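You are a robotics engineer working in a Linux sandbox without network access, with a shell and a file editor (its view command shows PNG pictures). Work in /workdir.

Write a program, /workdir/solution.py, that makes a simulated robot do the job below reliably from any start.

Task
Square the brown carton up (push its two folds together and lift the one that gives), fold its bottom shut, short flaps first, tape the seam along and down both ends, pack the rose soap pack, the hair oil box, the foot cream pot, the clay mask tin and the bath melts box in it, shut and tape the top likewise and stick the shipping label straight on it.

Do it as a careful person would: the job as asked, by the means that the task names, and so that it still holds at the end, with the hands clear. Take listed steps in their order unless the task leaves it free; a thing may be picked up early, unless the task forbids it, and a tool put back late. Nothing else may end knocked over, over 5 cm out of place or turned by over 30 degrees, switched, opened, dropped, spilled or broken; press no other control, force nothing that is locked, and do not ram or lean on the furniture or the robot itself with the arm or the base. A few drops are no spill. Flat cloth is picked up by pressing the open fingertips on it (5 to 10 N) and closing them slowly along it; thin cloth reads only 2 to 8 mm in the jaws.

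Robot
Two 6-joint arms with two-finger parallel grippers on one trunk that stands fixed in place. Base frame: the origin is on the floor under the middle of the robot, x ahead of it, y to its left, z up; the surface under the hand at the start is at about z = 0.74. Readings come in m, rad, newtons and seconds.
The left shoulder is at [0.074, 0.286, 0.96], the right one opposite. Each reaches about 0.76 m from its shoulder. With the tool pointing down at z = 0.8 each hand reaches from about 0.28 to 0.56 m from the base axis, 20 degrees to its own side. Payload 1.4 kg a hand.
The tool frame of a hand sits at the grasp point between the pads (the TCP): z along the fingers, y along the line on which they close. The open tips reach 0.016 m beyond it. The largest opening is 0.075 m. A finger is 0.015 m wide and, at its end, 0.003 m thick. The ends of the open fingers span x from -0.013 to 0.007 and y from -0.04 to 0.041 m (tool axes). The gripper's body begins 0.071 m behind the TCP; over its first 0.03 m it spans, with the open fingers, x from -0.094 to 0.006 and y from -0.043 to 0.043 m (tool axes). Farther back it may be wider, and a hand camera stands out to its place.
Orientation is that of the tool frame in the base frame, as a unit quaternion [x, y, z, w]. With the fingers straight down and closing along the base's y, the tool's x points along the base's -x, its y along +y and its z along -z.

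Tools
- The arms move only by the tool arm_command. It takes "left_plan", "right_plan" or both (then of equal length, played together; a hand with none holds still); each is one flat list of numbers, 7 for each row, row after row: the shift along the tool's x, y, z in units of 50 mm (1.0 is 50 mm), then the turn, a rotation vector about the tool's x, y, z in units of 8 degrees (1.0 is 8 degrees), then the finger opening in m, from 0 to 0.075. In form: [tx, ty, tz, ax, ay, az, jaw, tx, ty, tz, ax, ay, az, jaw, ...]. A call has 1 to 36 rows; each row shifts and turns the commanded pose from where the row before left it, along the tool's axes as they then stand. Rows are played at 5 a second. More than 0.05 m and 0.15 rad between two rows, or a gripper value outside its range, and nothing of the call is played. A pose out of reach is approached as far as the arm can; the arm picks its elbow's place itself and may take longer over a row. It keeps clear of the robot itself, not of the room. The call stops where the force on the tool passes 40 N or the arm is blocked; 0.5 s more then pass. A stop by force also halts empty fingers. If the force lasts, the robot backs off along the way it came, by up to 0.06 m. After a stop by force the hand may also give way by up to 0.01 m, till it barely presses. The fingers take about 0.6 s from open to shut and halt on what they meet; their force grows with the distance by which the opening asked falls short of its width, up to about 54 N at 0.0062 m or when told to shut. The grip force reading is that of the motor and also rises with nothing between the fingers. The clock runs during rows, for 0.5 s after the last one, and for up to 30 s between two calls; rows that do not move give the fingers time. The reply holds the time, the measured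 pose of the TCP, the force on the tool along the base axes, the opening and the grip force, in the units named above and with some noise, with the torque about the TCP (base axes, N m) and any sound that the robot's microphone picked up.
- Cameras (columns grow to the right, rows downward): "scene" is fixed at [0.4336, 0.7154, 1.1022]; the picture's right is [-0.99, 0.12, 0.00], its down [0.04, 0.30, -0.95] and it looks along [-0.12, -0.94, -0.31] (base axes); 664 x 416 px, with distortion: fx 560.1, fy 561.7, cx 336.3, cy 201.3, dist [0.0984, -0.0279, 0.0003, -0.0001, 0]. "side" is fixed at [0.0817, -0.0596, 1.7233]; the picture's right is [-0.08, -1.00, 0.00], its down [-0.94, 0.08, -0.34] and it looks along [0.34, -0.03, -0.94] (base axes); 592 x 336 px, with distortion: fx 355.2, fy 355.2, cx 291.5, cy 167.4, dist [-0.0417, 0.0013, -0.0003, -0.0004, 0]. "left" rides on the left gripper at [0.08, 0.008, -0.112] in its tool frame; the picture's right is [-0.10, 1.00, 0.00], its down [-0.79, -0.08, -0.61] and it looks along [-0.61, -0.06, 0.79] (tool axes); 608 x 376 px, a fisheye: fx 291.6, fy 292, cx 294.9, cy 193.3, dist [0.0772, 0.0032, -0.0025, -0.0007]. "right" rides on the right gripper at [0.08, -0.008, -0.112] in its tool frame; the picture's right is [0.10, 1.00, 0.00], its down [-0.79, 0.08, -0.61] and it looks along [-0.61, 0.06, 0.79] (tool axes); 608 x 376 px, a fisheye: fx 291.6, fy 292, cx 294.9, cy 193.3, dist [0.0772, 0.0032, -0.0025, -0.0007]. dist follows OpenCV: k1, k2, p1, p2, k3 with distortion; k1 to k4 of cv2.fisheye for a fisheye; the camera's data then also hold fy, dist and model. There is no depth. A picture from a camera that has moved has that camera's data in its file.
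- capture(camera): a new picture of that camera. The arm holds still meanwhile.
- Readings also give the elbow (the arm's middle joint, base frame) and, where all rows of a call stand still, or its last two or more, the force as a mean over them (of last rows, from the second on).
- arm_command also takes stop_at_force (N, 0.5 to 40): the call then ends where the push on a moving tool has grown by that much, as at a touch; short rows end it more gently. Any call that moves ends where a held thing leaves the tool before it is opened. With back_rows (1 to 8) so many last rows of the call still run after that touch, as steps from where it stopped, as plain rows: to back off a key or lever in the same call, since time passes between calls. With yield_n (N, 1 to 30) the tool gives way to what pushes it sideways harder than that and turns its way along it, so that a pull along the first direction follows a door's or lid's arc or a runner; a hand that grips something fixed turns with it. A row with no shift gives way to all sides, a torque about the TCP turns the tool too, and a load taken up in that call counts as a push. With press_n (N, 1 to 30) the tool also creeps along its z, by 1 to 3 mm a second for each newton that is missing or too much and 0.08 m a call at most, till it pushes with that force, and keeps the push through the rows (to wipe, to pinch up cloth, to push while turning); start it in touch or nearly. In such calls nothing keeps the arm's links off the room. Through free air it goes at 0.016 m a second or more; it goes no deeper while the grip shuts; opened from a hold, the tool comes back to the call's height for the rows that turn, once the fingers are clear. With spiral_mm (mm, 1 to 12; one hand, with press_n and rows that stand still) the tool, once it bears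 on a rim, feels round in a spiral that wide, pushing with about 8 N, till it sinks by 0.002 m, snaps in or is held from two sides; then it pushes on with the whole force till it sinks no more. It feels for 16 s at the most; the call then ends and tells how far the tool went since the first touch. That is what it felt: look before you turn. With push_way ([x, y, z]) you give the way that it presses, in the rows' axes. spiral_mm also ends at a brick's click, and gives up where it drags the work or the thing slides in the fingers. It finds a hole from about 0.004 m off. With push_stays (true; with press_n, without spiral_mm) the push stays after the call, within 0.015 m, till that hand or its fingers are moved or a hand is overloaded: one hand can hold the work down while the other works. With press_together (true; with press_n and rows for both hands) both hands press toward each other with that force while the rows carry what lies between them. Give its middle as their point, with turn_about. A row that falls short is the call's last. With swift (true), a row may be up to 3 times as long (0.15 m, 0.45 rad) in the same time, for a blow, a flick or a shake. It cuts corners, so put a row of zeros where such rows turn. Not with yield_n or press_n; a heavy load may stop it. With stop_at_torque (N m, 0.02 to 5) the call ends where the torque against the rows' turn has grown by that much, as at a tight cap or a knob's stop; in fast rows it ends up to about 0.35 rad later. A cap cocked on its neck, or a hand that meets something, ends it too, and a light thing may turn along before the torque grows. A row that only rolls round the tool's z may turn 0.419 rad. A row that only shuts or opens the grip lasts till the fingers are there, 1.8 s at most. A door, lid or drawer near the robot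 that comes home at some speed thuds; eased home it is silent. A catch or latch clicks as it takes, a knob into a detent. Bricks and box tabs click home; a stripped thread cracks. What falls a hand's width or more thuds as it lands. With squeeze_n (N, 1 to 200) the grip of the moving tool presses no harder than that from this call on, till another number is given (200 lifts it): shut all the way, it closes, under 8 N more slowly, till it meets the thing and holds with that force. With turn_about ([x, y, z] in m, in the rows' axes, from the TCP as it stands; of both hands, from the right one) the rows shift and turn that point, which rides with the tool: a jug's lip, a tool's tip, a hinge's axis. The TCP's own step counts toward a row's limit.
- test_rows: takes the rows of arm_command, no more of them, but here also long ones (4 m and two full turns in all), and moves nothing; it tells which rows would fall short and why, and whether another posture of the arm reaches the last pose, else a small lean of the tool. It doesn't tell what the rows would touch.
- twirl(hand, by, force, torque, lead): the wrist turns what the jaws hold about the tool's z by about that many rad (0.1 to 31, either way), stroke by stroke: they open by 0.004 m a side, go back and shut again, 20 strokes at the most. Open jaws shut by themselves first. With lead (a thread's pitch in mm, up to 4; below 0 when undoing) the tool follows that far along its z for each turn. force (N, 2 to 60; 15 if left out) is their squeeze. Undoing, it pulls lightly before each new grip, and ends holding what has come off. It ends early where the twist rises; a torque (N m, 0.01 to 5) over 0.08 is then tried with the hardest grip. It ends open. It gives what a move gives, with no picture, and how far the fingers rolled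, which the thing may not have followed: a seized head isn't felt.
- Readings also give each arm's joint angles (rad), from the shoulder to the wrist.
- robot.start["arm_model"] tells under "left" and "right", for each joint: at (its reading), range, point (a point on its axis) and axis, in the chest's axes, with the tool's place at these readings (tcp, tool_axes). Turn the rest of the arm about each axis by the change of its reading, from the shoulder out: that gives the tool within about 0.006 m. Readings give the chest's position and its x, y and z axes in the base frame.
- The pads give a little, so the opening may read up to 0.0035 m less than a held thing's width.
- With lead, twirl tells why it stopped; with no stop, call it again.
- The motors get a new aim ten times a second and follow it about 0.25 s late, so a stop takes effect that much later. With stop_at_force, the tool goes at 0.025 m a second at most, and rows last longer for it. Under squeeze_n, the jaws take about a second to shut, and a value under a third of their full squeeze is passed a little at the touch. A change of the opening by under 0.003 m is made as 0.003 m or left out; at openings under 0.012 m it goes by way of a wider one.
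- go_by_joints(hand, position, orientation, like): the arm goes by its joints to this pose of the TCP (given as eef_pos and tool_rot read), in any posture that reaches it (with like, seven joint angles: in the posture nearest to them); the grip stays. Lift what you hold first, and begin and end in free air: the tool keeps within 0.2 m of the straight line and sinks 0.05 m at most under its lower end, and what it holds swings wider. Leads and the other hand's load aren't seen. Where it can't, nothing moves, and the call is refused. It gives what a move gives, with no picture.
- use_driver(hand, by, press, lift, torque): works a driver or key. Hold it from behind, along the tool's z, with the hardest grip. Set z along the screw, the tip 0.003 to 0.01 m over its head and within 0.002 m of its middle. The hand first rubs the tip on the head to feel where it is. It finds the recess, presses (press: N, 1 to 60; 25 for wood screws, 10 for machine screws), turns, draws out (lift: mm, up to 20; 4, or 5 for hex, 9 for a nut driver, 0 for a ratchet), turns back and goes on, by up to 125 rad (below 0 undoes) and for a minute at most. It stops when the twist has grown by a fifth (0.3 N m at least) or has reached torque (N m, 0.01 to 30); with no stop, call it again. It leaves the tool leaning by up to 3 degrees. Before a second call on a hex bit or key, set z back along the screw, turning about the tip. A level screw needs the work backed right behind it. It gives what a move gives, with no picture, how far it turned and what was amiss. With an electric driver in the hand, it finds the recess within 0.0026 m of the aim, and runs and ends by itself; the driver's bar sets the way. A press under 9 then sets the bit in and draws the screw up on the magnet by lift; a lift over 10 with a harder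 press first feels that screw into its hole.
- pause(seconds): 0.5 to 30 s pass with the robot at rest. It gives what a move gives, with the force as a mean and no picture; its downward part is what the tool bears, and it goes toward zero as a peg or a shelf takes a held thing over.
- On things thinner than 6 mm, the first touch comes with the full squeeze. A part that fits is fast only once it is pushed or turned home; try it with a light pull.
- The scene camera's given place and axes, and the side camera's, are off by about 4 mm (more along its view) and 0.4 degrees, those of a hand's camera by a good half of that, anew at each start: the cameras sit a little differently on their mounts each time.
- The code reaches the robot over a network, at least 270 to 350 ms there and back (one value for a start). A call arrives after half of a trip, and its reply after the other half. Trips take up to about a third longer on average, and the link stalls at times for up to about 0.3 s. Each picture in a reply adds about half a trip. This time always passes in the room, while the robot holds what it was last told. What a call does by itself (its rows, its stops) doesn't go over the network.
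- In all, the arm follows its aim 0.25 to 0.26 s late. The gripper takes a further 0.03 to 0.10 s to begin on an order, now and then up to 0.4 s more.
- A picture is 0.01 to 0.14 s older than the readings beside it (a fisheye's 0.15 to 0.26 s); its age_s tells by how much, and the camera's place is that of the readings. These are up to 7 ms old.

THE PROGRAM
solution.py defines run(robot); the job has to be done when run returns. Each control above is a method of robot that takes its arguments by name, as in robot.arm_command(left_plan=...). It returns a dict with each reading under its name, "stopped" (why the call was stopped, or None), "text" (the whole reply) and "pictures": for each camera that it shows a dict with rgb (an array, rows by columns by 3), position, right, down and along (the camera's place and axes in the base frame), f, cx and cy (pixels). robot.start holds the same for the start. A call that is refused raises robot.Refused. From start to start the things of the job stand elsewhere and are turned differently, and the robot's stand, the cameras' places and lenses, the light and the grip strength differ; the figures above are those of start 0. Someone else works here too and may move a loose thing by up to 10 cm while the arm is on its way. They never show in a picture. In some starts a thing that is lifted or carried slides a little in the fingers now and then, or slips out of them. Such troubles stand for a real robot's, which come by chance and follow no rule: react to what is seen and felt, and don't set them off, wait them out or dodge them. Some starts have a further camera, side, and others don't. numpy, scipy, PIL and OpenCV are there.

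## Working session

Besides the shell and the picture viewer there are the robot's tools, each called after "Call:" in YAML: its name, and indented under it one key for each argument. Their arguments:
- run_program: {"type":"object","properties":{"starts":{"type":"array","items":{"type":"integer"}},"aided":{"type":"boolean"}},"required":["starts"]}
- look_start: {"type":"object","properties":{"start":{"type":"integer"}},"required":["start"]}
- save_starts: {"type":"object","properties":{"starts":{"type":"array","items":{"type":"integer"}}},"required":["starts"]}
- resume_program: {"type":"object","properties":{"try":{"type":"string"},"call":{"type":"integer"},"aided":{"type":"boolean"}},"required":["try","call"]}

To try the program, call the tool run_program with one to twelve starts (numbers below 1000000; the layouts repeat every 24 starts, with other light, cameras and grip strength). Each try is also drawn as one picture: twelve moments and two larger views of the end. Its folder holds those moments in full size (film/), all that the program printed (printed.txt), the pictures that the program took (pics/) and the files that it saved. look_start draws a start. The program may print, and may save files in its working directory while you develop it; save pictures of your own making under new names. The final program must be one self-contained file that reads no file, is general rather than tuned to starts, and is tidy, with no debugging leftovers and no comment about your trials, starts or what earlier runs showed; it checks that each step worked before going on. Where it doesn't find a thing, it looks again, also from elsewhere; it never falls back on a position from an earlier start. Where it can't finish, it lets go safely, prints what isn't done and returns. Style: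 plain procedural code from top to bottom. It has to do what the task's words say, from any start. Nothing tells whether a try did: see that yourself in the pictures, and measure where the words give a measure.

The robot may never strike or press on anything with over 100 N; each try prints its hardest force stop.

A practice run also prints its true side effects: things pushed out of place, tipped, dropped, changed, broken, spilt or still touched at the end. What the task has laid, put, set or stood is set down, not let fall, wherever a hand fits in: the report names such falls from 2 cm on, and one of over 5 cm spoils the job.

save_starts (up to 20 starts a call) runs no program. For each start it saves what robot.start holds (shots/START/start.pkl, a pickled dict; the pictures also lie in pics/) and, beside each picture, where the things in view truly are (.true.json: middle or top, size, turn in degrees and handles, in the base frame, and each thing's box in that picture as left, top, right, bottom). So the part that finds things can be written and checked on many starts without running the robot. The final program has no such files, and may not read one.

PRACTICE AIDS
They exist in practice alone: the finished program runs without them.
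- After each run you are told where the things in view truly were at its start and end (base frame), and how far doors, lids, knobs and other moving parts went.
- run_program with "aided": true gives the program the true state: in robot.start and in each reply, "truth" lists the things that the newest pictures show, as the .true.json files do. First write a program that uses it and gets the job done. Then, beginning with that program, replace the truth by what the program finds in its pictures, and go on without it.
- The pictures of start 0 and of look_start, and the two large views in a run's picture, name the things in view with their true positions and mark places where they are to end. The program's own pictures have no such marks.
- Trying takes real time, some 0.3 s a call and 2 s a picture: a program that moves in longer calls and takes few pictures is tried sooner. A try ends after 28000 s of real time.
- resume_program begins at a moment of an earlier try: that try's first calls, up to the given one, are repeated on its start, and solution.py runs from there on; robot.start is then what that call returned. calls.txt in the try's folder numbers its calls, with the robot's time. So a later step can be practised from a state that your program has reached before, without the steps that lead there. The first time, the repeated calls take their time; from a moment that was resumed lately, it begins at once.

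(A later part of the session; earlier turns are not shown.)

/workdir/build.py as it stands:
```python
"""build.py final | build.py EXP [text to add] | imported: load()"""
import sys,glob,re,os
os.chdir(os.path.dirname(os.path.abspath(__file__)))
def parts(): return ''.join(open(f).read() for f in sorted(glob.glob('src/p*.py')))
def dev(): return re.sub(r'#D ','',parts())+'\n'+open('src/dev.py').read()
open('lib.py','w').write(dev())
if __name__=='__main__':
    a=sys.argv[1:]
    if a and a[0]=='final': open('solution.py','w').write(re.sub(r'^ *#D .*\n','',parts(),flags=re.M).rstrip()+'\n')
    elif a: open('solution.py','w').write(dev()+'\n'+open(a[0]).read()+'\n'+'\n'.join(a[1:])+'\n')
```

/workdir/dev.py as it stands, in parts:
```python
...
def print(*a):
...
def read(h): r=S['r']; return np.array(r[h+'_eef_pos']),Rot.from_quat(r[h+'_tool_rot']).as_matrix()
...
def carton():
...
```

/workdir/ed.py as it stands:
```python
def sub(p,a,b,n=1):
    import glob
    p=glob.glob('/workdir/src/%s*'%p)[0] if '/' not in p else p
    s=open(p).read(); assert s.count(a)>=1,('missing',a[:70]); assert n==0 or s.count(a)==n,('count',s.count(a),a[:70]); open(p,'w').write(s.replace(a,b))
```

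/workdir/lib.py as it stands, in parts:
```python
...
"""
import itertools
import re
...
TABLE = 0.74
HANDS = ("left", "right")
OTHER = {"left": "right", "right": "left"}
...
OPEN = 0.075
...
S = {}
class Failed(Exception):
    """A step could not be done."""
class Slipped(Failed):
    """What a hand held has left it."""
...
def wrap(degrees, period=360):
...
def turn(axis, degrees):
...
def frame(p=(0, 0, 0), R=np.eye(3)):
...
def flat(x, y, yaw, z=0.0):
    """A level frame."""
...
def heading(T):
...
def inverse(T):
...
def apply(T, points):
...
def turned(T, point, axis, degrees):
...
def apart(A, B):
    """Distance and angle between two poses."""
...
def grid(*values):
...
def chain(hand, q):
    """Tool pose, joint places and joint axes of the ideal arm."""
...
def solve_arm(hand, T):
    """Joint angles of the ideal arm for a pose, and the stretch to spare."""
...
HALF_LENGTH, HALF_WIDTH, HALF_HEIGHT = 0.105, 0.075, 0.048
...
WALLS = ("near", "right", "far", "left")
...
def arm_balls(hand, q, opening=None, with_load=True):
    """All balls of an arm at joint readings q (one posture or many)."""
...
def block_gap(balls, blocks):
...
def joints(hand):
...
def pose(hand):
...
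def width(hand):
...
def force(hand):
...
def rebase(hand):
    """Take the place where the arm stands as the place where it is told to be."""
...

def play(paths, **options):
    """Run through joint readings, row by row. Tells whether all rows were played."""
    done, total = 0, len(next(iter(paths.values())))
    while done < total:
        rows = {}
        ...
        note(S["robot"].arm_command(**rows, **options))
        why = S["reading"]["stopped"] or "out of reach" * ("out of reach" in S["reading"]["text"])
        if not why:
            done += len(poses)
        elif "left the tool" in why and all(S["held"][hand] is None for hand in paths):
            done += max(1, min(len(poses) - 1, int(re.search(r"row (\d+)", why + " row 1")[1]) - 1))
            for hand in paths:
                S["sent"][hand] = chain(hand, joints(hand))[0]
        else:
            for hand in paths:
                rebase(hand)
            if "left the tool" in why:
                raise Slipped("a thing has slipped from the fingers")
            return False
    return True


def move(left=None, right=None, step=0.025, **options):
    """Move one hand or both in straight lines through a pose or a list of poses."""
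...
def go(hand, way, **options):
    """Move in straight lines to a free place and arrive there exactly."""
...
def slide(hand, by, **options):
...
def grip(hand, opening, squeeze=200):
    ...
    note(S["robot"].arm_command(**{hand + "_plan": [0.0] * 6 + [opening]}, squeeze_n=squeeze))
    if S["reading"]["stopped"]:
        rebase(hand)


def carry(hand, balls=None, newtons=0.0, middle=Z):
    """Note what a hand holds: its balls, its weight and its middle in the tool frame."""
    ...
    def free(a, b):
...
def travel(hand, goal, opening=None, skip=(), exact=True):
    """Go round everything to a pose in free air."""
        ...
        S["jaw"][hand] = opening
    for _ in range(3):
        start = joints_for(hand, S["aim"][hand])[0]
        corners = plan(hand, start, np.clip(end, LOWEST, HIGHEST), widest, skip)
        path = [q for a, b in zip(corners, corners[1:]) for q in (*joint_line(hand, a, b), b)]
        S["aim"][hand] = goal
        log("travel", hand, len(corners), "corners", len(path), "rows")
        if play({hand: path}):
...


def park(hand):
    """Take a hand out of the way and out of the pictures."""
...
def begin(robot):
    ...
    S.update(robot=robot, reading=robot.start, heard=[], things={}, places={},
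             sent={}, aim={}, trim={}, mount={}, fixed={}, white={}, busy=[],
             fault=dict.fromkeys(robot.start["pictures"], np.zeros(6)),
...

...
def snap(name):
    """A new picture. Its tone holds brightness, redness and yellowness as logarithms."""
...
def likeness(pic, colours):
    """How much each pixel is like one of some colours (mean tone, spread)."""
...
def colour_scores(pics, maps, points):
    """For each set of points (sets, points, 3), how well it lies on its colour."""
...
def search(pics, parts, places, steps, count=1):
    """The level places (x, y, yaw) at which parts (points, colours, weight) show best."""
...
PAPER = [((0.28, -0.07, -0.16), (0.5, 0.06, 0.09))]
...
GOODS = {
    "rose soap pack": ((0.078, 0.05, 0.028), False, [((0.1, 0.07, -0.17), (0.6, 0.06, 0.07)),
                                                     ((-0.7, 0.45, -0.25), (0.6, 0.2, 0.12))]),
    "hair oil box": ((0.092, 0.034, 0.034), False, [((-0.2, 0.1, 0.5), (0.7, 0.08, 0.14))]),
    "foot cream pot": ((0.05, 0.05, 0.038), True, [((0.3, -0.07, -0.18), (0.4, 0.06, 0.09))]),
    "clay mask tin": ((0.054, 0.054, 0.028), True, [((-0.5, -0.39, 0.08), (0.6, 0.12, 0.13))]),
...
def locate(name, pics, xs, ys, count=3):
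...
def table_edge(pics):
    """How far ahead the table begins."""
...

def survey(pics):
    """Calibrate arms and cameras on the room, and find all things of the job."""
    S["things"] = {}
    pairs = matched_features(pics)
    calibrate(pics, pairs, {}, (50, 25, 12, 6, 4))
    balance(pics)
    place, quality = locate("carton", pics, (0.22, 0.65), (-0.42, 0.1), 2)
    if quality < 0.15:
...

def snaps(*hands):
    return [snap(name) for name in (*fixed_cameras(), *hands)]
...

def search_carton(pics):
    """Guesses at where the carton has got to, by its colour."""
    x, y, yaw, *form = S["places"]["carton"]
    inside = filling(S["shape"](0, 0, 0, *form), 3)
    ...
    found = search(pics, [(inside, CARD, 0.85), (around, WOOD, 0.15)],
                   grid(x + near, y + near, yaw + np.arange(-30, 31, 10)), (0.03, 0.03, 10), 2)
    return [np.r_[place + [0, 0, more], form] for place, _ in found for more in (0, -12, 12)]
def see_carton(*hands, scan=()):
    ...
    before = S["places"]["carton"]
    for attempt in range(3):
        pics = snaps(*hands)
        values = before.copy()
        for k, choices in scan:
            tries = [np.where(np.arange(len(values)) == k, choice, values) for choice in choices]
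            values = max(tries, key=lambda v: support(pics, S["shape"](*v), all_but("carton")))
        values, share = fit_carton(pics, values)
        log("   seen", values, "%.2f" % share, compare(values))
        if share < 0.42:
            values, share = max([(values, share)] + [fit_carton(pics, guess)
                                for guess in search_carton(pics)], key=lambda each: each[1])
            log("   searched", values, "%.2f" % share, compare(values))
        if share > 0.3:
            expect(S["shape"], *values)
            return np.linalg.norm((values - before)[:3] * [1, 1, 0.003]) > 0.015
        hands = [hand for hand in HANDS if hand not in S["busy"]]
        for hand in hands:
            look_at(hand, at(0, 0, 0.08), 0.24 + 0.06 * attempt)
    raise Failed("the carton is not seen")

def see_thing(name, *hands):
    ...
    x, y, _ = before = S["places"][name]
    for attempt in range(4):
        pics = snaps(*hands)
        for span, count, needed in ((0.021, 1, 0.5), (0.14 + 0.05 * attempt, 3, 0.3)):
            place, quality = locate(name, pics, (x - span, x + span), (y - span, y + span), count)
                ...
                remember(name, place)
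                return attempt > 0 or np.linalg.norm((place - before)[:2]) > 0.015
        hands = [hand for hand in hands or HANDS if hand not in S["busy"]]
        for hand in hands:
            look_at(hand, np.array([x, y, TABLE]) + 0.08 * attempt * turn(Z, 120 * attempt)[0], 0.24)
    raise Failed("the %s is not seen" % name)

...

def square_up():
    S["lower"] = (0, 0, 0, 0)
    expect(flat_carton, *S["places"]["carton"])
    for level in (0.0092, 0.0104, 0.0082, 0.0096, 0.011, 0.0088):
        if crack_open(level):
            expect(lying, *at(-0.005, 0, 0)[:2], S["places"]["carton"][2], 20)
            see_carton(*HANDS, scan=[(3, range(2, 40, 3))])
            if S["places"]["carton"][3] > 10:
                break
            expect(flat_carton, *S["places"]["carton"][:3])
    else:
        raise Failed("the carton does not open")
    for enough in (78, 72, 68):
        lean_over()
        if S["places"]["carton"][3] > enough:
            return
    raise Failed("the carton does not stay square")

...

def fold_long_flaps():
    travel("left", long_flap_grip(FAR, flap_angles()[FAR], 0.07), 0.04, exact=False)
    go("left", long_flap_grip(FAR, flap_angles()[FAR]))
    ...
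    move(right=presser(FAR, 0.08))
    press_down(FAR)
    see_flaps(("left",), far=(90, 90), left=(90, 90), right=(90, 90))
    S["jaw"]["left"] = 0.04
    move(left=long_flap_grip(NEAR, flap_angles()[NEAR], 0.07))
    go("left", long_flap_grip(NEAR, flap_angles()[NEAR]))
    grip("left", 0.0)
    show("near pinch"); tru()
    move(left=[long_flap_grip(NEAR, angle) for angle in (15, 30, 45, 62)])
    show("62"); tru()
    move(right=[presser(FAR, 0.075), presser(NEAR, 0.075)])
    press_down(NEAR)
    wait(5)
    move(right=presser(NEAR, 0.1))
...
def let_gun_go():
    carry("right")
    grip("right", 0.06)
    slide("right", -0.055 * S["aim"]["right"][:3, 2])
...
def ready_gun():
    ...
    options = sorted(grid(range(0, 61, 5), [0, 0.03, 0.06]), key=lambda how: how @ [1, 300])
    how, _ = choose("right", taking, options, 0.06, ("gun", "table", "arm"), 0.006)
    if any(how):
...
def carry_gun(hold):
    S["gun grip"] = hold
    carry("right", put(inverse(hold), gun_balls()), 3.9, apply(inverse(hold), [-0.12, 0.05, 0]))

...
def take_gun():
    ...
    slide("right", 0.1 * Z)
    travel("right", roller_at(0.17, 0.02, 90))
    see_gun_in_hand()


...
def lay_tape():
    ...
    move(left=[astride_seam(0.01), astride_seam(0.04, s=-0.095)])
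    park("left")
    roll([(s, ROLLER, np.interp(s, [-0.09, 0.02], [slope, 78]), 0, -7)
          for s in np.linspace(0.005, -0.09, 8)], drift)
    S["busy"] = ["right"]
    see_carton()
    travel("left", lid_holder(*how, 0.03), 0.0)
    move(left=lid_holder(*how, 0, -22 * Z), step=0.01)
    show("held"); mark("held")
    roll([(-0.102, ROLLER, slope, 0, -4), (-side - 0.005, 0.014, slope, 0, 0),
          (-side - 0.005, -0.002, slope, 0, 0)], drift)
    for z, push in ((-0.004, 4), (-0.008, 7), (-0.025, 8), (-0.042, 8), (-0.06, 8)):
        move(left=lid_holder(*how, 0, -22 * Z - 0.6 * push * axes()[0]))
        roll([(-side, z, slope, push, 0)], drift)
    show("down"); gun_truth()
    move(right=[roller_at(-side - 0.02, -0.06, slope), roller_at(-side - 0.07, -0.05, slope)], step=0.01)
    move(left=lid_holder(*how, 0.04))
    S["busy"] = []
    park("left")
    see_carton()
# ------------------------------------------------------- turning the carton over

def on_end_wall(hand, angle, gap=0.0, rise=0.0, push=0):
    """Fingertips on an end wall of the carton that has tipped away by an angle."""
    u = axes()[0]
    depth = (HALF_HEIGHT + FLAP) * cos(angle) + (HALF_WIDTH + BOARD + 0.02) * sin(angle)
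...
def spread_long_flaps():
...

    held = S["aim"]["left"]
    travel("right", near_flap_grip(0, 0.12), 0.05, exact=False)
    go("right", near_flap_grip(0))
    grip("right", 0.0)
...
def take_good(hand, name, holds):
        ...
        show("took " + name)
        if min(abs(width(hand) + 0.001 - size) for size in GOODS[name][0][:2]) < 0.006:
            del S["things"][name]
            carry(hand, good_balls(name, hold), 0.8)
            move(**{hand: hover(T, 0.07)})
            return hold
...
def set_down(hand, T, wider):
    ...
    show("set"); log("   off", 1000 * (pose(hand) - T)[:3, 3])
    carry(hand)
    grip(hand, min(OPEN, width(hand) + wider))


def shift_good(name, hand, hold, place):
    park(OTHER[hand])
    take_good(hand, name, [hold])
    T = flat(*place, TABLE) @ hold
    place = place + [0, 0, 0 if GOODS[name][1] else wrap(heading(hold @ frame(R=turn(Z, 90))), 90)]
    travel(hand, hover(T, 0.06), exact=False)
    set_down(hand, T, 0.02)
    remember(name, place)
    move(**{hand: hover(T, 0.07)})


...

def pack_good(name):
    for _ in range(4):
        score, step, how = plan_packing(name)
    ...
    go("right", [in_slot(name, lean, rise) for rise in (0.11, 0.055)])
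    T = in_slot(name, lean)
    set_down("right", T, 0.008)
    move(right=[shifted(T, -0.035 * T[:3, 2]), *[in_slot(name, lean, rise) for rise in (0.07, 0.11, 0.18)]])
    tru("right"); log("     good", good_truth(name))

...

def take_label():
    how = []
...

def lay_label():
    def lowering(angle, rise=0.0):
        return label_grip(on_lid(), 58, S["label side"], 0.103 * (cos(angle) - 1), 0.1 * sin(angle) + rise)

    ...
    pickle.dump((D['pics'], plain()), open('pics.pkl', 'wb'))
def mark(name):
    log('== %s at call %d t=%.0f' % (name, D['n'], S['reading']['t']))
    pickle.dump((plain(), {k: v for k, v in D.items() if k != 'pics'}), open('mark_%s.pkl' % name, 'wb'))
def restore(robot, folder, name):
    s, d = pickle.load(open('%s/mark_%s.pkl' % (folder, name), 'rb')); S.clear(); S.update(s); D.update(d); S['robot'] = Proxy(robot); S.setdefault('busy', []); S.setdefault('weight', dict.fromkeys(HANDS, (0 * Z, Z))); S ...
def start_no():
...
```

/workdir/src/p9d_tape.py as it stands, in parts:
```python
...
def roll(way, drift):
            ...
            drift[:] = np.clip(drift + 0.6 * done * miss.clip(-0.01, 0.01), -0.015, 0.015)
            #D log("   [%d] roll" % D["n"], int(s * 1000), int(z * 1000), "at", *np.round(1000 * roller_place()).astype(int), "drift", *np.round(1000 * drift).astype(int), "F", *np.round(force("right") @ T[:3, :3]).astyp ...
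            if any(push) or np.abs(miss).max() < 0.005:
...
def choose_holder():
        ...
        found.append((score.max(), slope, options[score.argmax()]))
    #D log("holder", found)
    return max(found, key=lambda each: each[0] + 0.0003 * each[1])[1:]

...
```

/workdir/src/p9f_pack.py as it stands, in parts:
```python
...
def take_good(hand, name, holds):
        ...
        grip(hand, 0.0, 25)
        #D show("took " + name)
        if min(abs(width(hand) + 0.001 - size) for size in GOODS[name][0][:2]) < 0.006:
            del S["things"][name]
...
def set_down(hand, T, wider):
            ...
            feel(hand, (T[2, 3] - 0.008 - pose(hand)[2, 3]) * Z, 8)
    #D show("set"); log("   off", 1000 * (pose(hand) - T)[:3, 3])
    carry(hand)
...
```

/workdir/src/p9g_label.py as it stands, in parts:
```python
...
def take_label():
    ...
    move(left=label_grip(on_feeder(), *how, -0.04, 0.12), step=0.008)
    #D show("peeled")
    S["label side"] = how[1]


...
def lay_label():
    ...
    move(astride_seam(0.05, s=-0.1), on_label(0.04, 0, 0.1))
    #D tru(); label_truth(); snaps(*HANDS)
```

```bash
cd /workdir; python3 - <<'E'
from ed import sub
import re
# ---- stops
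sub('p3_','''def play(paths, **options):
    """Run through joint readings, row by row. Tells whether all rows were played."""
    done, total = 0, len(next(iter(paths.values())))
''','''def after_stop(moving):
    """A stop makes both arms give up their aims. One that was at rest takes its own up again."""
    for hand in HANDS:
        S["sent"][hand] = chain(hand, joints(hand))[0]
    for hand in HANDS:
        if hand not in moving and apart(S["aim"][hand], pose(hand))[0] > 0.005:
            move(**{hand: S["aim"][hand]})


def false_alarm(why, hands):
    """A flap that slides in the fingers is not lost, and a stretched arm misreads its force."""
    if "left the tool" in why:
        return S["load"] is None
    return "its limit" in why and any(solve_arm(hand, pose(hand))[1] < 0.025 for hand in hands)


def play(paths, **options):
    """Run through joint readings, row by row. Tells whether all rows were played."""
    done, total, alarms = 0, len(next(iter(paths.values()))), 0
''')
sub('p3_','''        why = S["reading"]["stopped"] or "out of reach" * ("out of reach" in S["reading"]["text"])
        if not why:
            done += len(poses)
        elif "left the tool" in why and all(S["held"][hand] is None for hand in paths):
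            done += max(1, min(len(poses) - 1, int(re.search(r"row (\\d+)", why + " row 1")[1]) - 1))
            for hand in paths:
                S["sent"][hand] = chain(hand, joints(hand))[0]
        else:
            for hand in paths:
                rebase(hand)
            if "left the tool" in why:
                raise Slipped("a thing has slipped from the fingers")
            return False
    return True
''','''        why = S["reading"]["stopped"] or ""
        if not why and "out of reach" not in S["reading"]["text"]:
            done += len(poses)
        elif false_alarm(why, paths) and alarms < 3:
            alarms += 1
            done += max(1, min(len(poses) - 1, int(re.search(r"row (\\d+)", why + " row 1")[1]) - 1))
            after_stop(paths)
        else:
            for hand in paths:
                rebase(hand)
            if why:
                after_stop(paths)
            if "left the tool" in why:
                raise Slipped("a thing has slipped from the fingers")
            return False
    return True
''')
sub('p3_','''    if S["reading"]["stopped"]:
        rebase(hand)
''','''    if S["reading"]["stopped"]:
        rebase(hand)
        after_stop([hand])
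''')
sub('p3_','white={}, busy=[],','white={}, load=None,')
sub('/workdir/src/dev.py',"S.setdefault('busy', [])","S.setdefault('load', None)")
# ---- looking again
sub('p8_','''def snaps(*hands):''','''def free_hands():
    """The hands that hold nothing and are clear of the carton."""
    return [hand for hand in HANDS if S["held"][hand] is None
            and block_gap(arm_balls(hand, joints(hand)), S["things"].get("carton", [])) > 0.012]


def other_views(target, away, hands=HANDS):
    """Pictures of a place from elsewhere, by hands that are free. They go back afterwards."""
    pics = []
    for hand in hands:
        before = S["aim"][hand]
        if hand in free_hands():
            with contextlib.suppress(Failed):
                look_at(hand, target, away)
                pics.append(snap(hand))
            travel(hand, before, exact=False)
    return pics


def snaps(*hands):''')
sub('p1_','import itertools','import contextlib\nimport itertools')
sub('p8_','def search_carton(pics):','def search_carton(pics, swing):')
sub('p8_','yaw + np.arange(-30, 31, 10))','yaw + np.arange(-swing, swing + 1, 10))')
sub('p8_','''    for attempt in range(3):
        pics = snaps(*hands)
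        values = before.copy()''','''    pics = snaps(*hands)
    for attempt, needed in enumerate((0.45, 0.4, 0.33)):
        if attempt:
            pics += other_views(at(0, 0, 0.08), 0.18 + 0.07 * attempt)
        values = before.copy()''')
sub('p8_','''        if share < 0.42:
            values, share = max([(values, share)] + [fit_carton(pics, guess)
                                for guess in search_carton(pics)], key=lambda each: each[1])''','''        if share < 0.45:
            others = [fit_carton(pics, guess) for guess in search_carton(pics, values, 30 + 30 * attempt)]
            values, share = max([(values, share)] + others, key=lambda each: each[1])''')
sub('p8_','def search_carton(pics, swing):','def search_carton(pics, values, swing):')
sub('p8_','x, y, yaw, *form = S["places"]["carton"]','x, y, yaw, *form = values')
sub('p8_','''        if share > 0.3:''','''        if share > needed:''')
sub('p8_','''        hands = [hand for hand in HANDS if hand not in S["busy"]]
        for hand in hands:
            look_at(hand, at(0, 0, 0.08), 0.24 + 0.06 * attempt)
''','')
sub('p8_','''    for attempt in range(4):
        pics = snaps(*hands)
        for span''','''    pics = snaps(*hands)
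    for attempt in range(4):
        if attempt:
            aside = 0.06 * (attempt - 1) * turn(Z, 150 * attempt)[0]
            pics += other_views(np.array([x, y, TABLE]) + aside, 0.24, HANDS[::-1] if y < 0 else HANDS)
        for span''')
sub('p8_','''                return attempt > 0 or np.linalg.norm((place - before)[:2]) > 0.015
        hands = [hand for hand in hands or HANDS if hand not in S["busy"]]
        for hand in hands:
            look_at(hand, np.array([x, y, TABLE]) + 0.08 * attempt * turn(Z, 120 * attempt)[0], 0.24)
''','''                return np.linalg.norm((place - before)[:2]) > 0.015
''')
sub('p8_','''            pics += other_views(np.array([x, y, TABLE]) + aside, 0.24, HANDS[::-1] if y < 0 else HANDS)''','''            pics += other_views(np.array([x, y, TABLE]) + aside, 0.24)''')
# ---- survey
sub('p7_','''def survey(pics):
    """Calibrate arms and cameras on the room, and find all things of the job."""
    S["things"] = {}
''','''def find(name, pics, xs, ys, needed):
    """Find a thing within ranges, if need be with pictures of its likeliest place and of others."""
    for attempt in range(4):
        place, quality = locate(name, pics, xs, ys)
        #D log("found", name, place, "%.2f" % quality, compare_thing(name, place))
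        if quality > needed * (1 - 0.15 * attempt):
            return remember(name, place)
        spot = (np.mean(xs), ys[attempt - 1] * 0.5 + np.mean(ys) * 0.5) if attempt % 3 else place[:2]
        pics += other_views(np.r_[spot, TABLE], 0.24)
    raise Failed("the %s is not seen" % name)


def survey():
    """Calibrate arms and cameras on the room, and find all things of the job."""
    pics = survey_pictures()
    S["things"] = {}
''')
s=open('src/p7_survey.py').read(); i=s.index('    place, quality = locate("carton", pics')
open('src/p7_survey.py','w').write(s[:i]+'''    find("carton", pics, (0.22, 0.65), (-0.42, 0.1), 0.15)
    calibrate(pics, pairs, {"carton": flat_carton}, (16, 10, 6, 4, 3))
    S["lower"] = (0, 0, 0, 0)
    expect(flat_carton, *S["places"]["carton"])
    S["edge"] = edge = table_edge(pics)
    with contextlib.suppress(Failed):
        find("card", pics, (edge + 0.25, edge + 0.6), (-0.5, 0.15), 0.15)
    for hand, spot in (("left", (edge + 0.14, 0.1)), ("left", (edge + 0.26, -0.02)), ("right", (edge + 0.33, -0.2))):
        pics += other_views(np.r_[spot, TABLE], 0.22, [hand])
    find("gun", pics, (edge + 0.2, edge + 0.55), (-0.8, -0.2), 0.3)
    for name in ("label", *GOODS):
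        find(name, pics, (edge, edge + 0.5), (-0.35, 0.45), 0.3)


''')
# ---- squaring
s=open('src/p9a_square.py').read(); i=s.index('def square_up')
open('src/p9a_square.py','w').write(s[:i]+'''def square_up():
    for level in (0.0092, 0.0104, 0.0082, 0.0096, 0.011, 0.0088):
        if S["shape"] is flat_carton and crack_open(level):
            expect(lying, *at(-0.005, 0, 0)[:2], S["places"]["carton"][2], 20)
            see_carton(*HANDS, scan=[(3, range(2, 40, 3))])
            if S["places"]["carton"][3] < 10:
                expect(flat_carton, *S["places"]["carton"][:3])
    if S["shape"] is flat_carton:
        raise Failed("the carton does not open")
    for enough in (78, 72, 68):
        lean_over()
        if S["places"]["carton"][3] > enough:
            return
    raise Failed("the carton does not stay square")


''')
# ---- flaps
sub('p9c','''def fold_long_flaps():
    travel("left"''','''def fold_far_flap():
    """The left hand folds the far flap, while the right one keeps the short flaps down."""
    travel("left"''')
sub('p9c','''    press_down(FAR)
    see_flaps(("left",), far=(90, 90), left=(90, 90), right=(90, 90))
    S["jaw"]["left"] = 0.04
    move(left=long_flap_grip(NEAR, flap_angles()[NEAR], 0.07))
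''','''    press_down(FAR)


def fold_long_flaps():
    if flap_angles()[FAR] < 30:
        fold_far_flap()
    else:
        travel("right", presser(FAR, 0.08), 0.0)
        move(right=presser(FAR, 0, 10), step=0.01)
    see_flaps(("left",), far=(90, 90), left=(90, 90), right=(90, 90))
    travel("left", long_flap_grip(NEAR, flap_angles()[NEAR], 0.07), 0.04, exact=False)
''')
sub('p9c','''    move(left=[long_flap_grip(NEAR, angle) for angle in (15, 30, 45, 62)])''','''    move(left=[long_flap_grip(NEAR, angle) for angle in np.linspace(flap_angles()[NEAR], 62, 5)])''')
s=open('src/p9c_shut.py').read()
s=re.sub(r'    #D show\("(45|62|taken|let go|down|left 90|left 105|near pinch|far pinch|right pinch|75)"\); tru\(\)\n','',s)
s=s.rstrip()+'''


def fold_first_short_flaps():
    if S["shape"] is lying:
        stand_up(*work_place(0.37))
        grip_right_flap()
        square_by_flaps()
        fold_short_flaps()
    else:
        fold_spread_flaps()


'''
open('src/p9c_shut.py','w').write(s)
s=open('src/p9e_turn.py').read(); open('src/p9e_turn.py','w').write(re.sub(r'    #D show\("(45|90|clamped)"\); tru\(\)\n','',s))
# ---- tape
sub('p9d','''    for _ in range(3):
        approach(lambda: {"right": handle_grip(S["places"]["gun"], over, 0.09)}, 0.06, "gun")
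''','''    for _ in range(3):
        before = S["places"]["gun"]
        approach(lambda: {"right": handle_grip(S["places"]["gun"], over, 0.09)}, 0.06, "gun")
        if np.linalg.norm((S["places"]["gun"] - before)[:2]) > 0.025:
            S["gun's own place"] = S["gun's own place"] + S["places"]["gun"] - before
''')
sub('p9d','''    carry("right")
    grip("right", 0.06)''','''    S["load"] = None
    carry("right")
    grip("right", 0.06)''')
sub('p9d','("gun", "table", "arm"), 0.006)','("gun", "table", "arm"), 0.012)')
sub('p9d','''    S["gun grip"] = hold
''','''    S["gun grip"], S["load"] = hold, ("gun", "right", hold)
''')
sub('p9d','''    travel("right", roller_at(0.17, 0.02, 90))
    see_gun_in_hand()''','''    travel("right", roller_at(0.17, 0.02, 90))
    if not see_gun_in_hand():
        raise Failed("the tape gun does not sit right in the hand")''')
sub('p9d','''    S["busy"] = ["right"]
''','')
sub('p9d','''    S["busy"] = []
    park("left")
    see_carton()''','''    park("left")
    see_carton()


def tape_seam():
    hold_seam()
    ready_gun()
    #D mark("ready")
    take_gun()
    before = rips()
    lay_tape()
    put_gun_down(S["places"]["gun"])
    see_flaps(("right",), near=(35, 91), far=(35, 91))
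    #D log("   rips", rips() - before); inspect_ends()
    if rips() < before + 8 or min(flap_angles()[[NEAR, FAR]]) < 78:
        raise Failed("the tape does not hold the seam")


def put_gun_back():
    see_thing("gun", "right")
    for _ in range(2):
        if np.linalg.norm((S["places"]["gun"] - S["gun's own place"]) * [1, 1, 0.002]) > 0.02:
            shift_gun(S["gun's own place"])
            see_thing("gun", "right")''')
sub('p9d','''            #D log("   [%d] roll"''','''            #D (abs(miss).max() > 0.008 or not done) and log("   [%d] roll"''')
sub('p9d','''    #D log("holder", found)\n''','''    #D log("holder", [(round(float(a), 3), b) for a, b, c in found])\n''')
sub('p9d','show("held"); mark("held")','show("held")')
open('src/p9d_tape.py','a').write('\n\n\n' if not open('src/p9d_tape.py').read().endswith('\n\n') else '')
# ---- packing
sub('p9f','''            carry(hand, good_balls(name, hold), 0.8)
''','''            S["load"] = name, hand, hold
            carry(hand, good_balls(name, hold), 0.8)
''')
sub('p9f','for size in GOODS[name][0][:2]) < 0.006','for size in GOODS[name][0]) < 0.006')
sub('p9f','''    carry(hand)
    grip(hand, min(OPEN, width(hand) + wider))''','''    S["load"] = None
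    carry(hand)
    grip(hand, min(OPEN, width(hand) + wider))''')
sub('p9f','''def shift_good(name, hand, hold, place):
    park(OTHER[hand])
    take_good(hand, name, [hold])
    T = flat(*place, TABLE) @ hold
    place = place + [0, 0, 0 if GOODS[name][1] else wrap(heading(hold @ frame(R=turn(Z, 90))), 90)]
    travel(hand, hover(T, 0.06), exact=False)
    set_down(hand, T, 0.02)
    remember(name, place)
    move(**{hand: hover(T, 0.07)})
''','''def lay_good(name, hand, hold, place):
    T = flat(*place, TABLE) @ hold
    travel(hand, hover(T, 0.06), exact=False)
    set_down(hand, T, 0.02)
    remember(name, place + [0, 0, 0 if GOODS[name][1] else wrap(heading(hold @ frame(R=turn(Z, 90))), 90)])
    move(**{hand: hover(T, 0.07)})


def shift_good(name, hand, hold, place):
    park(OTHER[hand])
    take_good(hand, name, [hold])
    lay_good(name, hand, hold, place)
''')
sub('p9f','''def pack_good(name):
''','''def open_for_packing():
    if S["shape"] is lying:
        stand_up(*work_place(0.42, 0.08))
    else:
        travel("left", long_flap_grip(FAR, flap_angles()[FAR], 0.07), 0.04, exact=False)
        go("left", long_flap_grip(FAR, flap_angles()[FAR]))
        grip("left", 0.0)
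    spread_long_flaps()
    spread_short_flaps()


def fell_in(name):
    """Whether a good that was lost over the open carton is gone from the table."""
    s, t, _ = apply(inverse(flat(*S["places"]["carton"][:3])), S["places"][name] * [1, 1, 0])
    if abs(s) > HALF_LENGTH + 0.04 or abs(t) > HALF_WIDTH + 0.02:
        return False
    try:
        see_thing(name)
    except Failed:
        del S["things"][name]
    return name not in S["things"]


def pack_good(name):
    if name not in S["things"] or fell_in(name):
        return
''')
sub('p9f','''        #D show("took " + name)\n''','')
sub('p9f','''    #D show("set"); log("   off", 1000 * (pose(hand) - T)[:3, 3])''','''    #D log("   off", np.round(1000 * (pose(hand) - T)[:3, 3]))''')
sub('p9f','''    T = in_slot(name, lean)
    set_down''','''    T = in_slot(name, lean)
    if width("right") < 0.02:
        raise Slipped("the %s has left the fingers" % name)
    set_down''')
sub('p9f','''    held = S["aim"]["left"]
''','''    held = turned(S["aim"]["left"], hinge(FAR)[0], axes()[0], -flap_angles()[FAR])
''')
sub('p9f','''    travel("right", near_flap_grip(0, 0.12), 0.05, exact=False)
    go("right", near_flap_grip(0))''','''    travel("right", near_flap_grip(flap_angles()[NEAR], 0.12), 0.05, exact=False)
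    go("right", near_flap_grip(flap_angles()[NEAR]))''')
# ---- label
sub('p9g','''def take_label():''','''def label_shows(hand, T):
    """Whether a hand's camera sees the label lying in a frame."""
    pic = snap(hand)
    points = apply(T, grid(np.linspace(-0.02, 0.05, 8), np.linspace(-0.03, 0.03, 7), [0]))
    score = colour_scores([pic], [likeness(pic, PAPER)], points[None])[0]
    #D log("   label shows %.2f" % score)
    return score > 0.15


def take_label():''')
sub('p9g','''    #D show("peeled")
    S["label side"] = how[1]
''','''    if label_shows("left", on_feeder()):
        raise Failed("the label has not come off its feeder")
    return how[1]
''')
sub('p9g','def lay_label():','def lay_label(side):')
sub('p9g','S["label side"], 0.103','side, 0.103')
sub('p9g','''    #D tru(); label_truth(); snaps(*HANDS)
''','''    #D tru(); label_truth(); snaps(*HANDS)


def stick_label():
    lay_label(take_label())
    see_carton(*HANDS)
    if not label_shows("right", on_lid()):
        raise Failed("the label is not on the lid")
''')
s=open('src/p9g_label.py').read().rstrip()+'\n\n\n'; open('src/p9g_label.py','w').write(s)
s=open('src/p9d_tape.py').read().rstrip()+'\n\n\n'; open('src/p9d_tape.py','w').write(s)
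open('src/p9z_job.py','w').write('''# ---------------------------------------------------------------------- the job

def clear_hands(slipped=False):
    """Put back what is held, let go of everything and draw both hands back."""
    if S["load"]:
        name, hand, hold = S["load"]
        if slipped:
            T = pose(hand) @ inverse(hold)
            remember(name, np.r_[T[:2, 3], heading(T)])
        elif name == "gun":
            put_gun_down(S["places"][name])
        else:
            lay_good(name, hand, hold, S["places"][name])
    S["load"] = None
    for hand in HANDS:
        carry(hand)
        if hand not in free_hands():
            grip(hand, min(OPEN, width(hand) + 0.01))
            with contextlib.suppress(Failed):
                slide(hand, -0.06 * S["aim"][hand][:3, 2])
    for hand in HANDS:
        park(hand)


def look_carton_over():
    """See what form the carton has now."""
    if S["shape"] is standing:
        see_flaps((), **dict.fromkeys(WALLS, (-45, 91)))
    elif S["shape"] is lying:
        see_carton(scan=[(3, range(2, 112, 5))])


def attempt(step, *what):
    """Do a step, and after a mishap clear the hands, look and do it again."""
    for tries_left in (2, 1, 0):
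        try:
            return step(*what)
        except (Failed, S["robot"].Refused) as trouble:
            print("Trouble: %s." % trouble)
            #D log("TROUBLE [%d]" % D["n"], trouble); tru()
            clear_hands(isinstance(trouble, Slipped))
            if not tries_left:
                raise
            look_carton_over()


JOB = [("find the things", survey),
       ("bring the goods within reach", gather_goods),
       ("square the carton up", square_up),
       ("fold the short bottom flaps", fold_first_short_flaps),
       ("fold the long bottom flaps", fold_long_flaps),
       ("tape the bottom", tape_seam),
       ("turn the carton over", tip_over),
       ("open its top", open_for_packing),
       *[("pack the " + name, pack_good, name) for name in GOODS],
       ("fold the short top flaps", fold_spread_flaps),
       ("fold the long top flaps", fold_long_flaps),
       ("tape the top", tape_seam),
       ("stick the label on", stick_label),
       ("put the tape gun back", put_gun_back),
       ("draw the hands back", clear_hands)]


def run(robot):
    #D robot = Proxy(robot)
    begin(robot)
    for k, (_, step, *what) in enumerate(JOB):
        try:
            attempt(step, *what)
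            #D mark("%d" % k, JOB[k][0])
        except (Failed, robot.Refused):
            print("Not done: %s." % ", ".join(words for words, *_ in JOB[k:]))
            return
    print("The carton is packed, sealed and labelled.")
''')
sub('p3_','load=None,','load=None, shape=None,')
sub('/workdir/src/dev.py','''def mark(name):
    log('== %s at call %d t=%.0f' % (name, D['n'], S['reading']['t']))''','''def mark(name, words=''):
    if words: D['k'] = int(name) + 1
    elif 'k' in D: name += str(D['k'])
    log('== %s at call %d t=%.0f %s' % (name, D['n'], S['reading']['t'], words))''')
E
cat > exp/full.py <<'E'
whole=run
def run(robot):
    try: whole(robot)
    finally: save_pics()
E
cat > exp/on.py <<'E'
import glob
def run(robot):
    restore(robot, glob.glob('/workdir/runs/%s_start%d' % (FROM, start_no()))[0], MARK)
    try:
        for f in FIRST: f()
        for k in range(D['k']+len(FIRST[:1]), UPTO+1): attempt(*JOB[k][1:]); mark('%d' % k, JOB[k][0])
    except Failed as e: log('FAILED', e)
    finally: save_pics()
E
cat > on.sh <<'E'
#!/bin/bash
# on.sh FROM MARK UPTO [rest of the current step as a list of functions]
cd /workdir; python3 build.py exp/on.py "FROM='$1';MARK='$2';UPTO=$3;FIRST=[$4]"
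E
chmod +x on.sh; python3 build.py; grep -n busy src/*.py; grep -h "^found" runs/046*/log.txt | awk '{print $2,$NF}' | sort | tr '\n' ';'
cat > tmp/t8.py <<'E'
import sys; sys.path.insert(0,"/workdir")
from off import *
for k,ns,f in (('078',(333,342,350,354),on_feeder),('079',(343,370,377,390),on_lid)):
    P,_=loadrun(k)
    for p in P:
        if p['name'] in HANDS:
            pts=apply(f(), grid(np.linspace(-0.02, 0.05, 8), np.linspace(-0.03, 0.03, 7), [0]))
            print(k,p['tag'],'%.2f'%colour_scores([p],[likeness(p,PAPER)],pts[None])[0],end='; ')
E
python3 tmp/t8.py; python3 -m pyflakes lib.py 2>/dev/null | head
```

```text
bath 0.56;bath 0.67;bath 0.72;bath 0.74;card 0.46;card 0.63;card 0.63;card 0.72;clay 0.49;clay 0.55;clay 0.61;clay 0.63;foot 0.63;foot 0.66;foot 0.72;foot 0.79;gun 0.62;gun 0.62;gun 0.72;gun 0.73;hair 0.53;hair 0.57;hair 0.74;hair 0.75;label 0.64;label 0.65;label 0.75;label 0.79;rose 0.70;rose 0.71;rose 0.74;rose 0.76;078 333 left 0.77; 078 342 left 0.80; 078 346 left 0.78; 078 350 left 0.01; 078 354 left 0.03; 078 361 left 0.00; 078 362 right 0.00; 079 333 left 0.00; 079 344 left 0.00; 079 348 left 0.00; 079 357 left 0.67; 079 369 left 0.25; 079 370 right 0.55; 079 376 left 0.54; 079 377 right 0.55; 079 389 left 0.78; 079 390 right 0.66; 
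```

```bash
cd /workdir; python3 - <<'E'
from ed import sub
sub('p7_','(-0.8, -0.2), 0.3)','(-0.8, -0.2), 0.4)')
sub('p7_','(-0.35, 0.45), 0.3)','(-0.35, 0.45), 0.4)')
sub('p9e','''    approach(lambda: {hand: on_end_wall''','''    if S["shape"] is lying:
        return
    approach(lambda: {hand: on_end_wall''')
sub('p9g','''    lay_label(take_label())
''','''    if "label side" not in S or width("left") > 0.004:
        S["label side"] = take_label()
    lay_label(S["label side"])
''')
E
python3 build.py exp/full.py; python3 - <<'E'
import ast,builtins
src=open('/workdir/solution.py').read(); t=ast.parse(src)
names={n.id for n in ast.walk(t) if isinstance(n,ast.Name) and isinstance(n.ctx,ast.Load)}
defs={n.id for n in ast.walk(t) if isinstance(n,ast.Name) and not isinstance(n.ctx,ast.Load)}|{n.name for n in ast.walk(t) if isinstance(n,(ast.FunctionDef,ast.ClassDef,ast.ExceptHandler))}|{a.arg for a in ast.walk(t) if isinstance(a,ast.arg)}|{(a.asname or a.name) for a in ast.walk(t) if isinstance(a,ast.alias)}|set(dir(builtins))
print('undefined',names-defs)
E
```

```text
undefined set()
```

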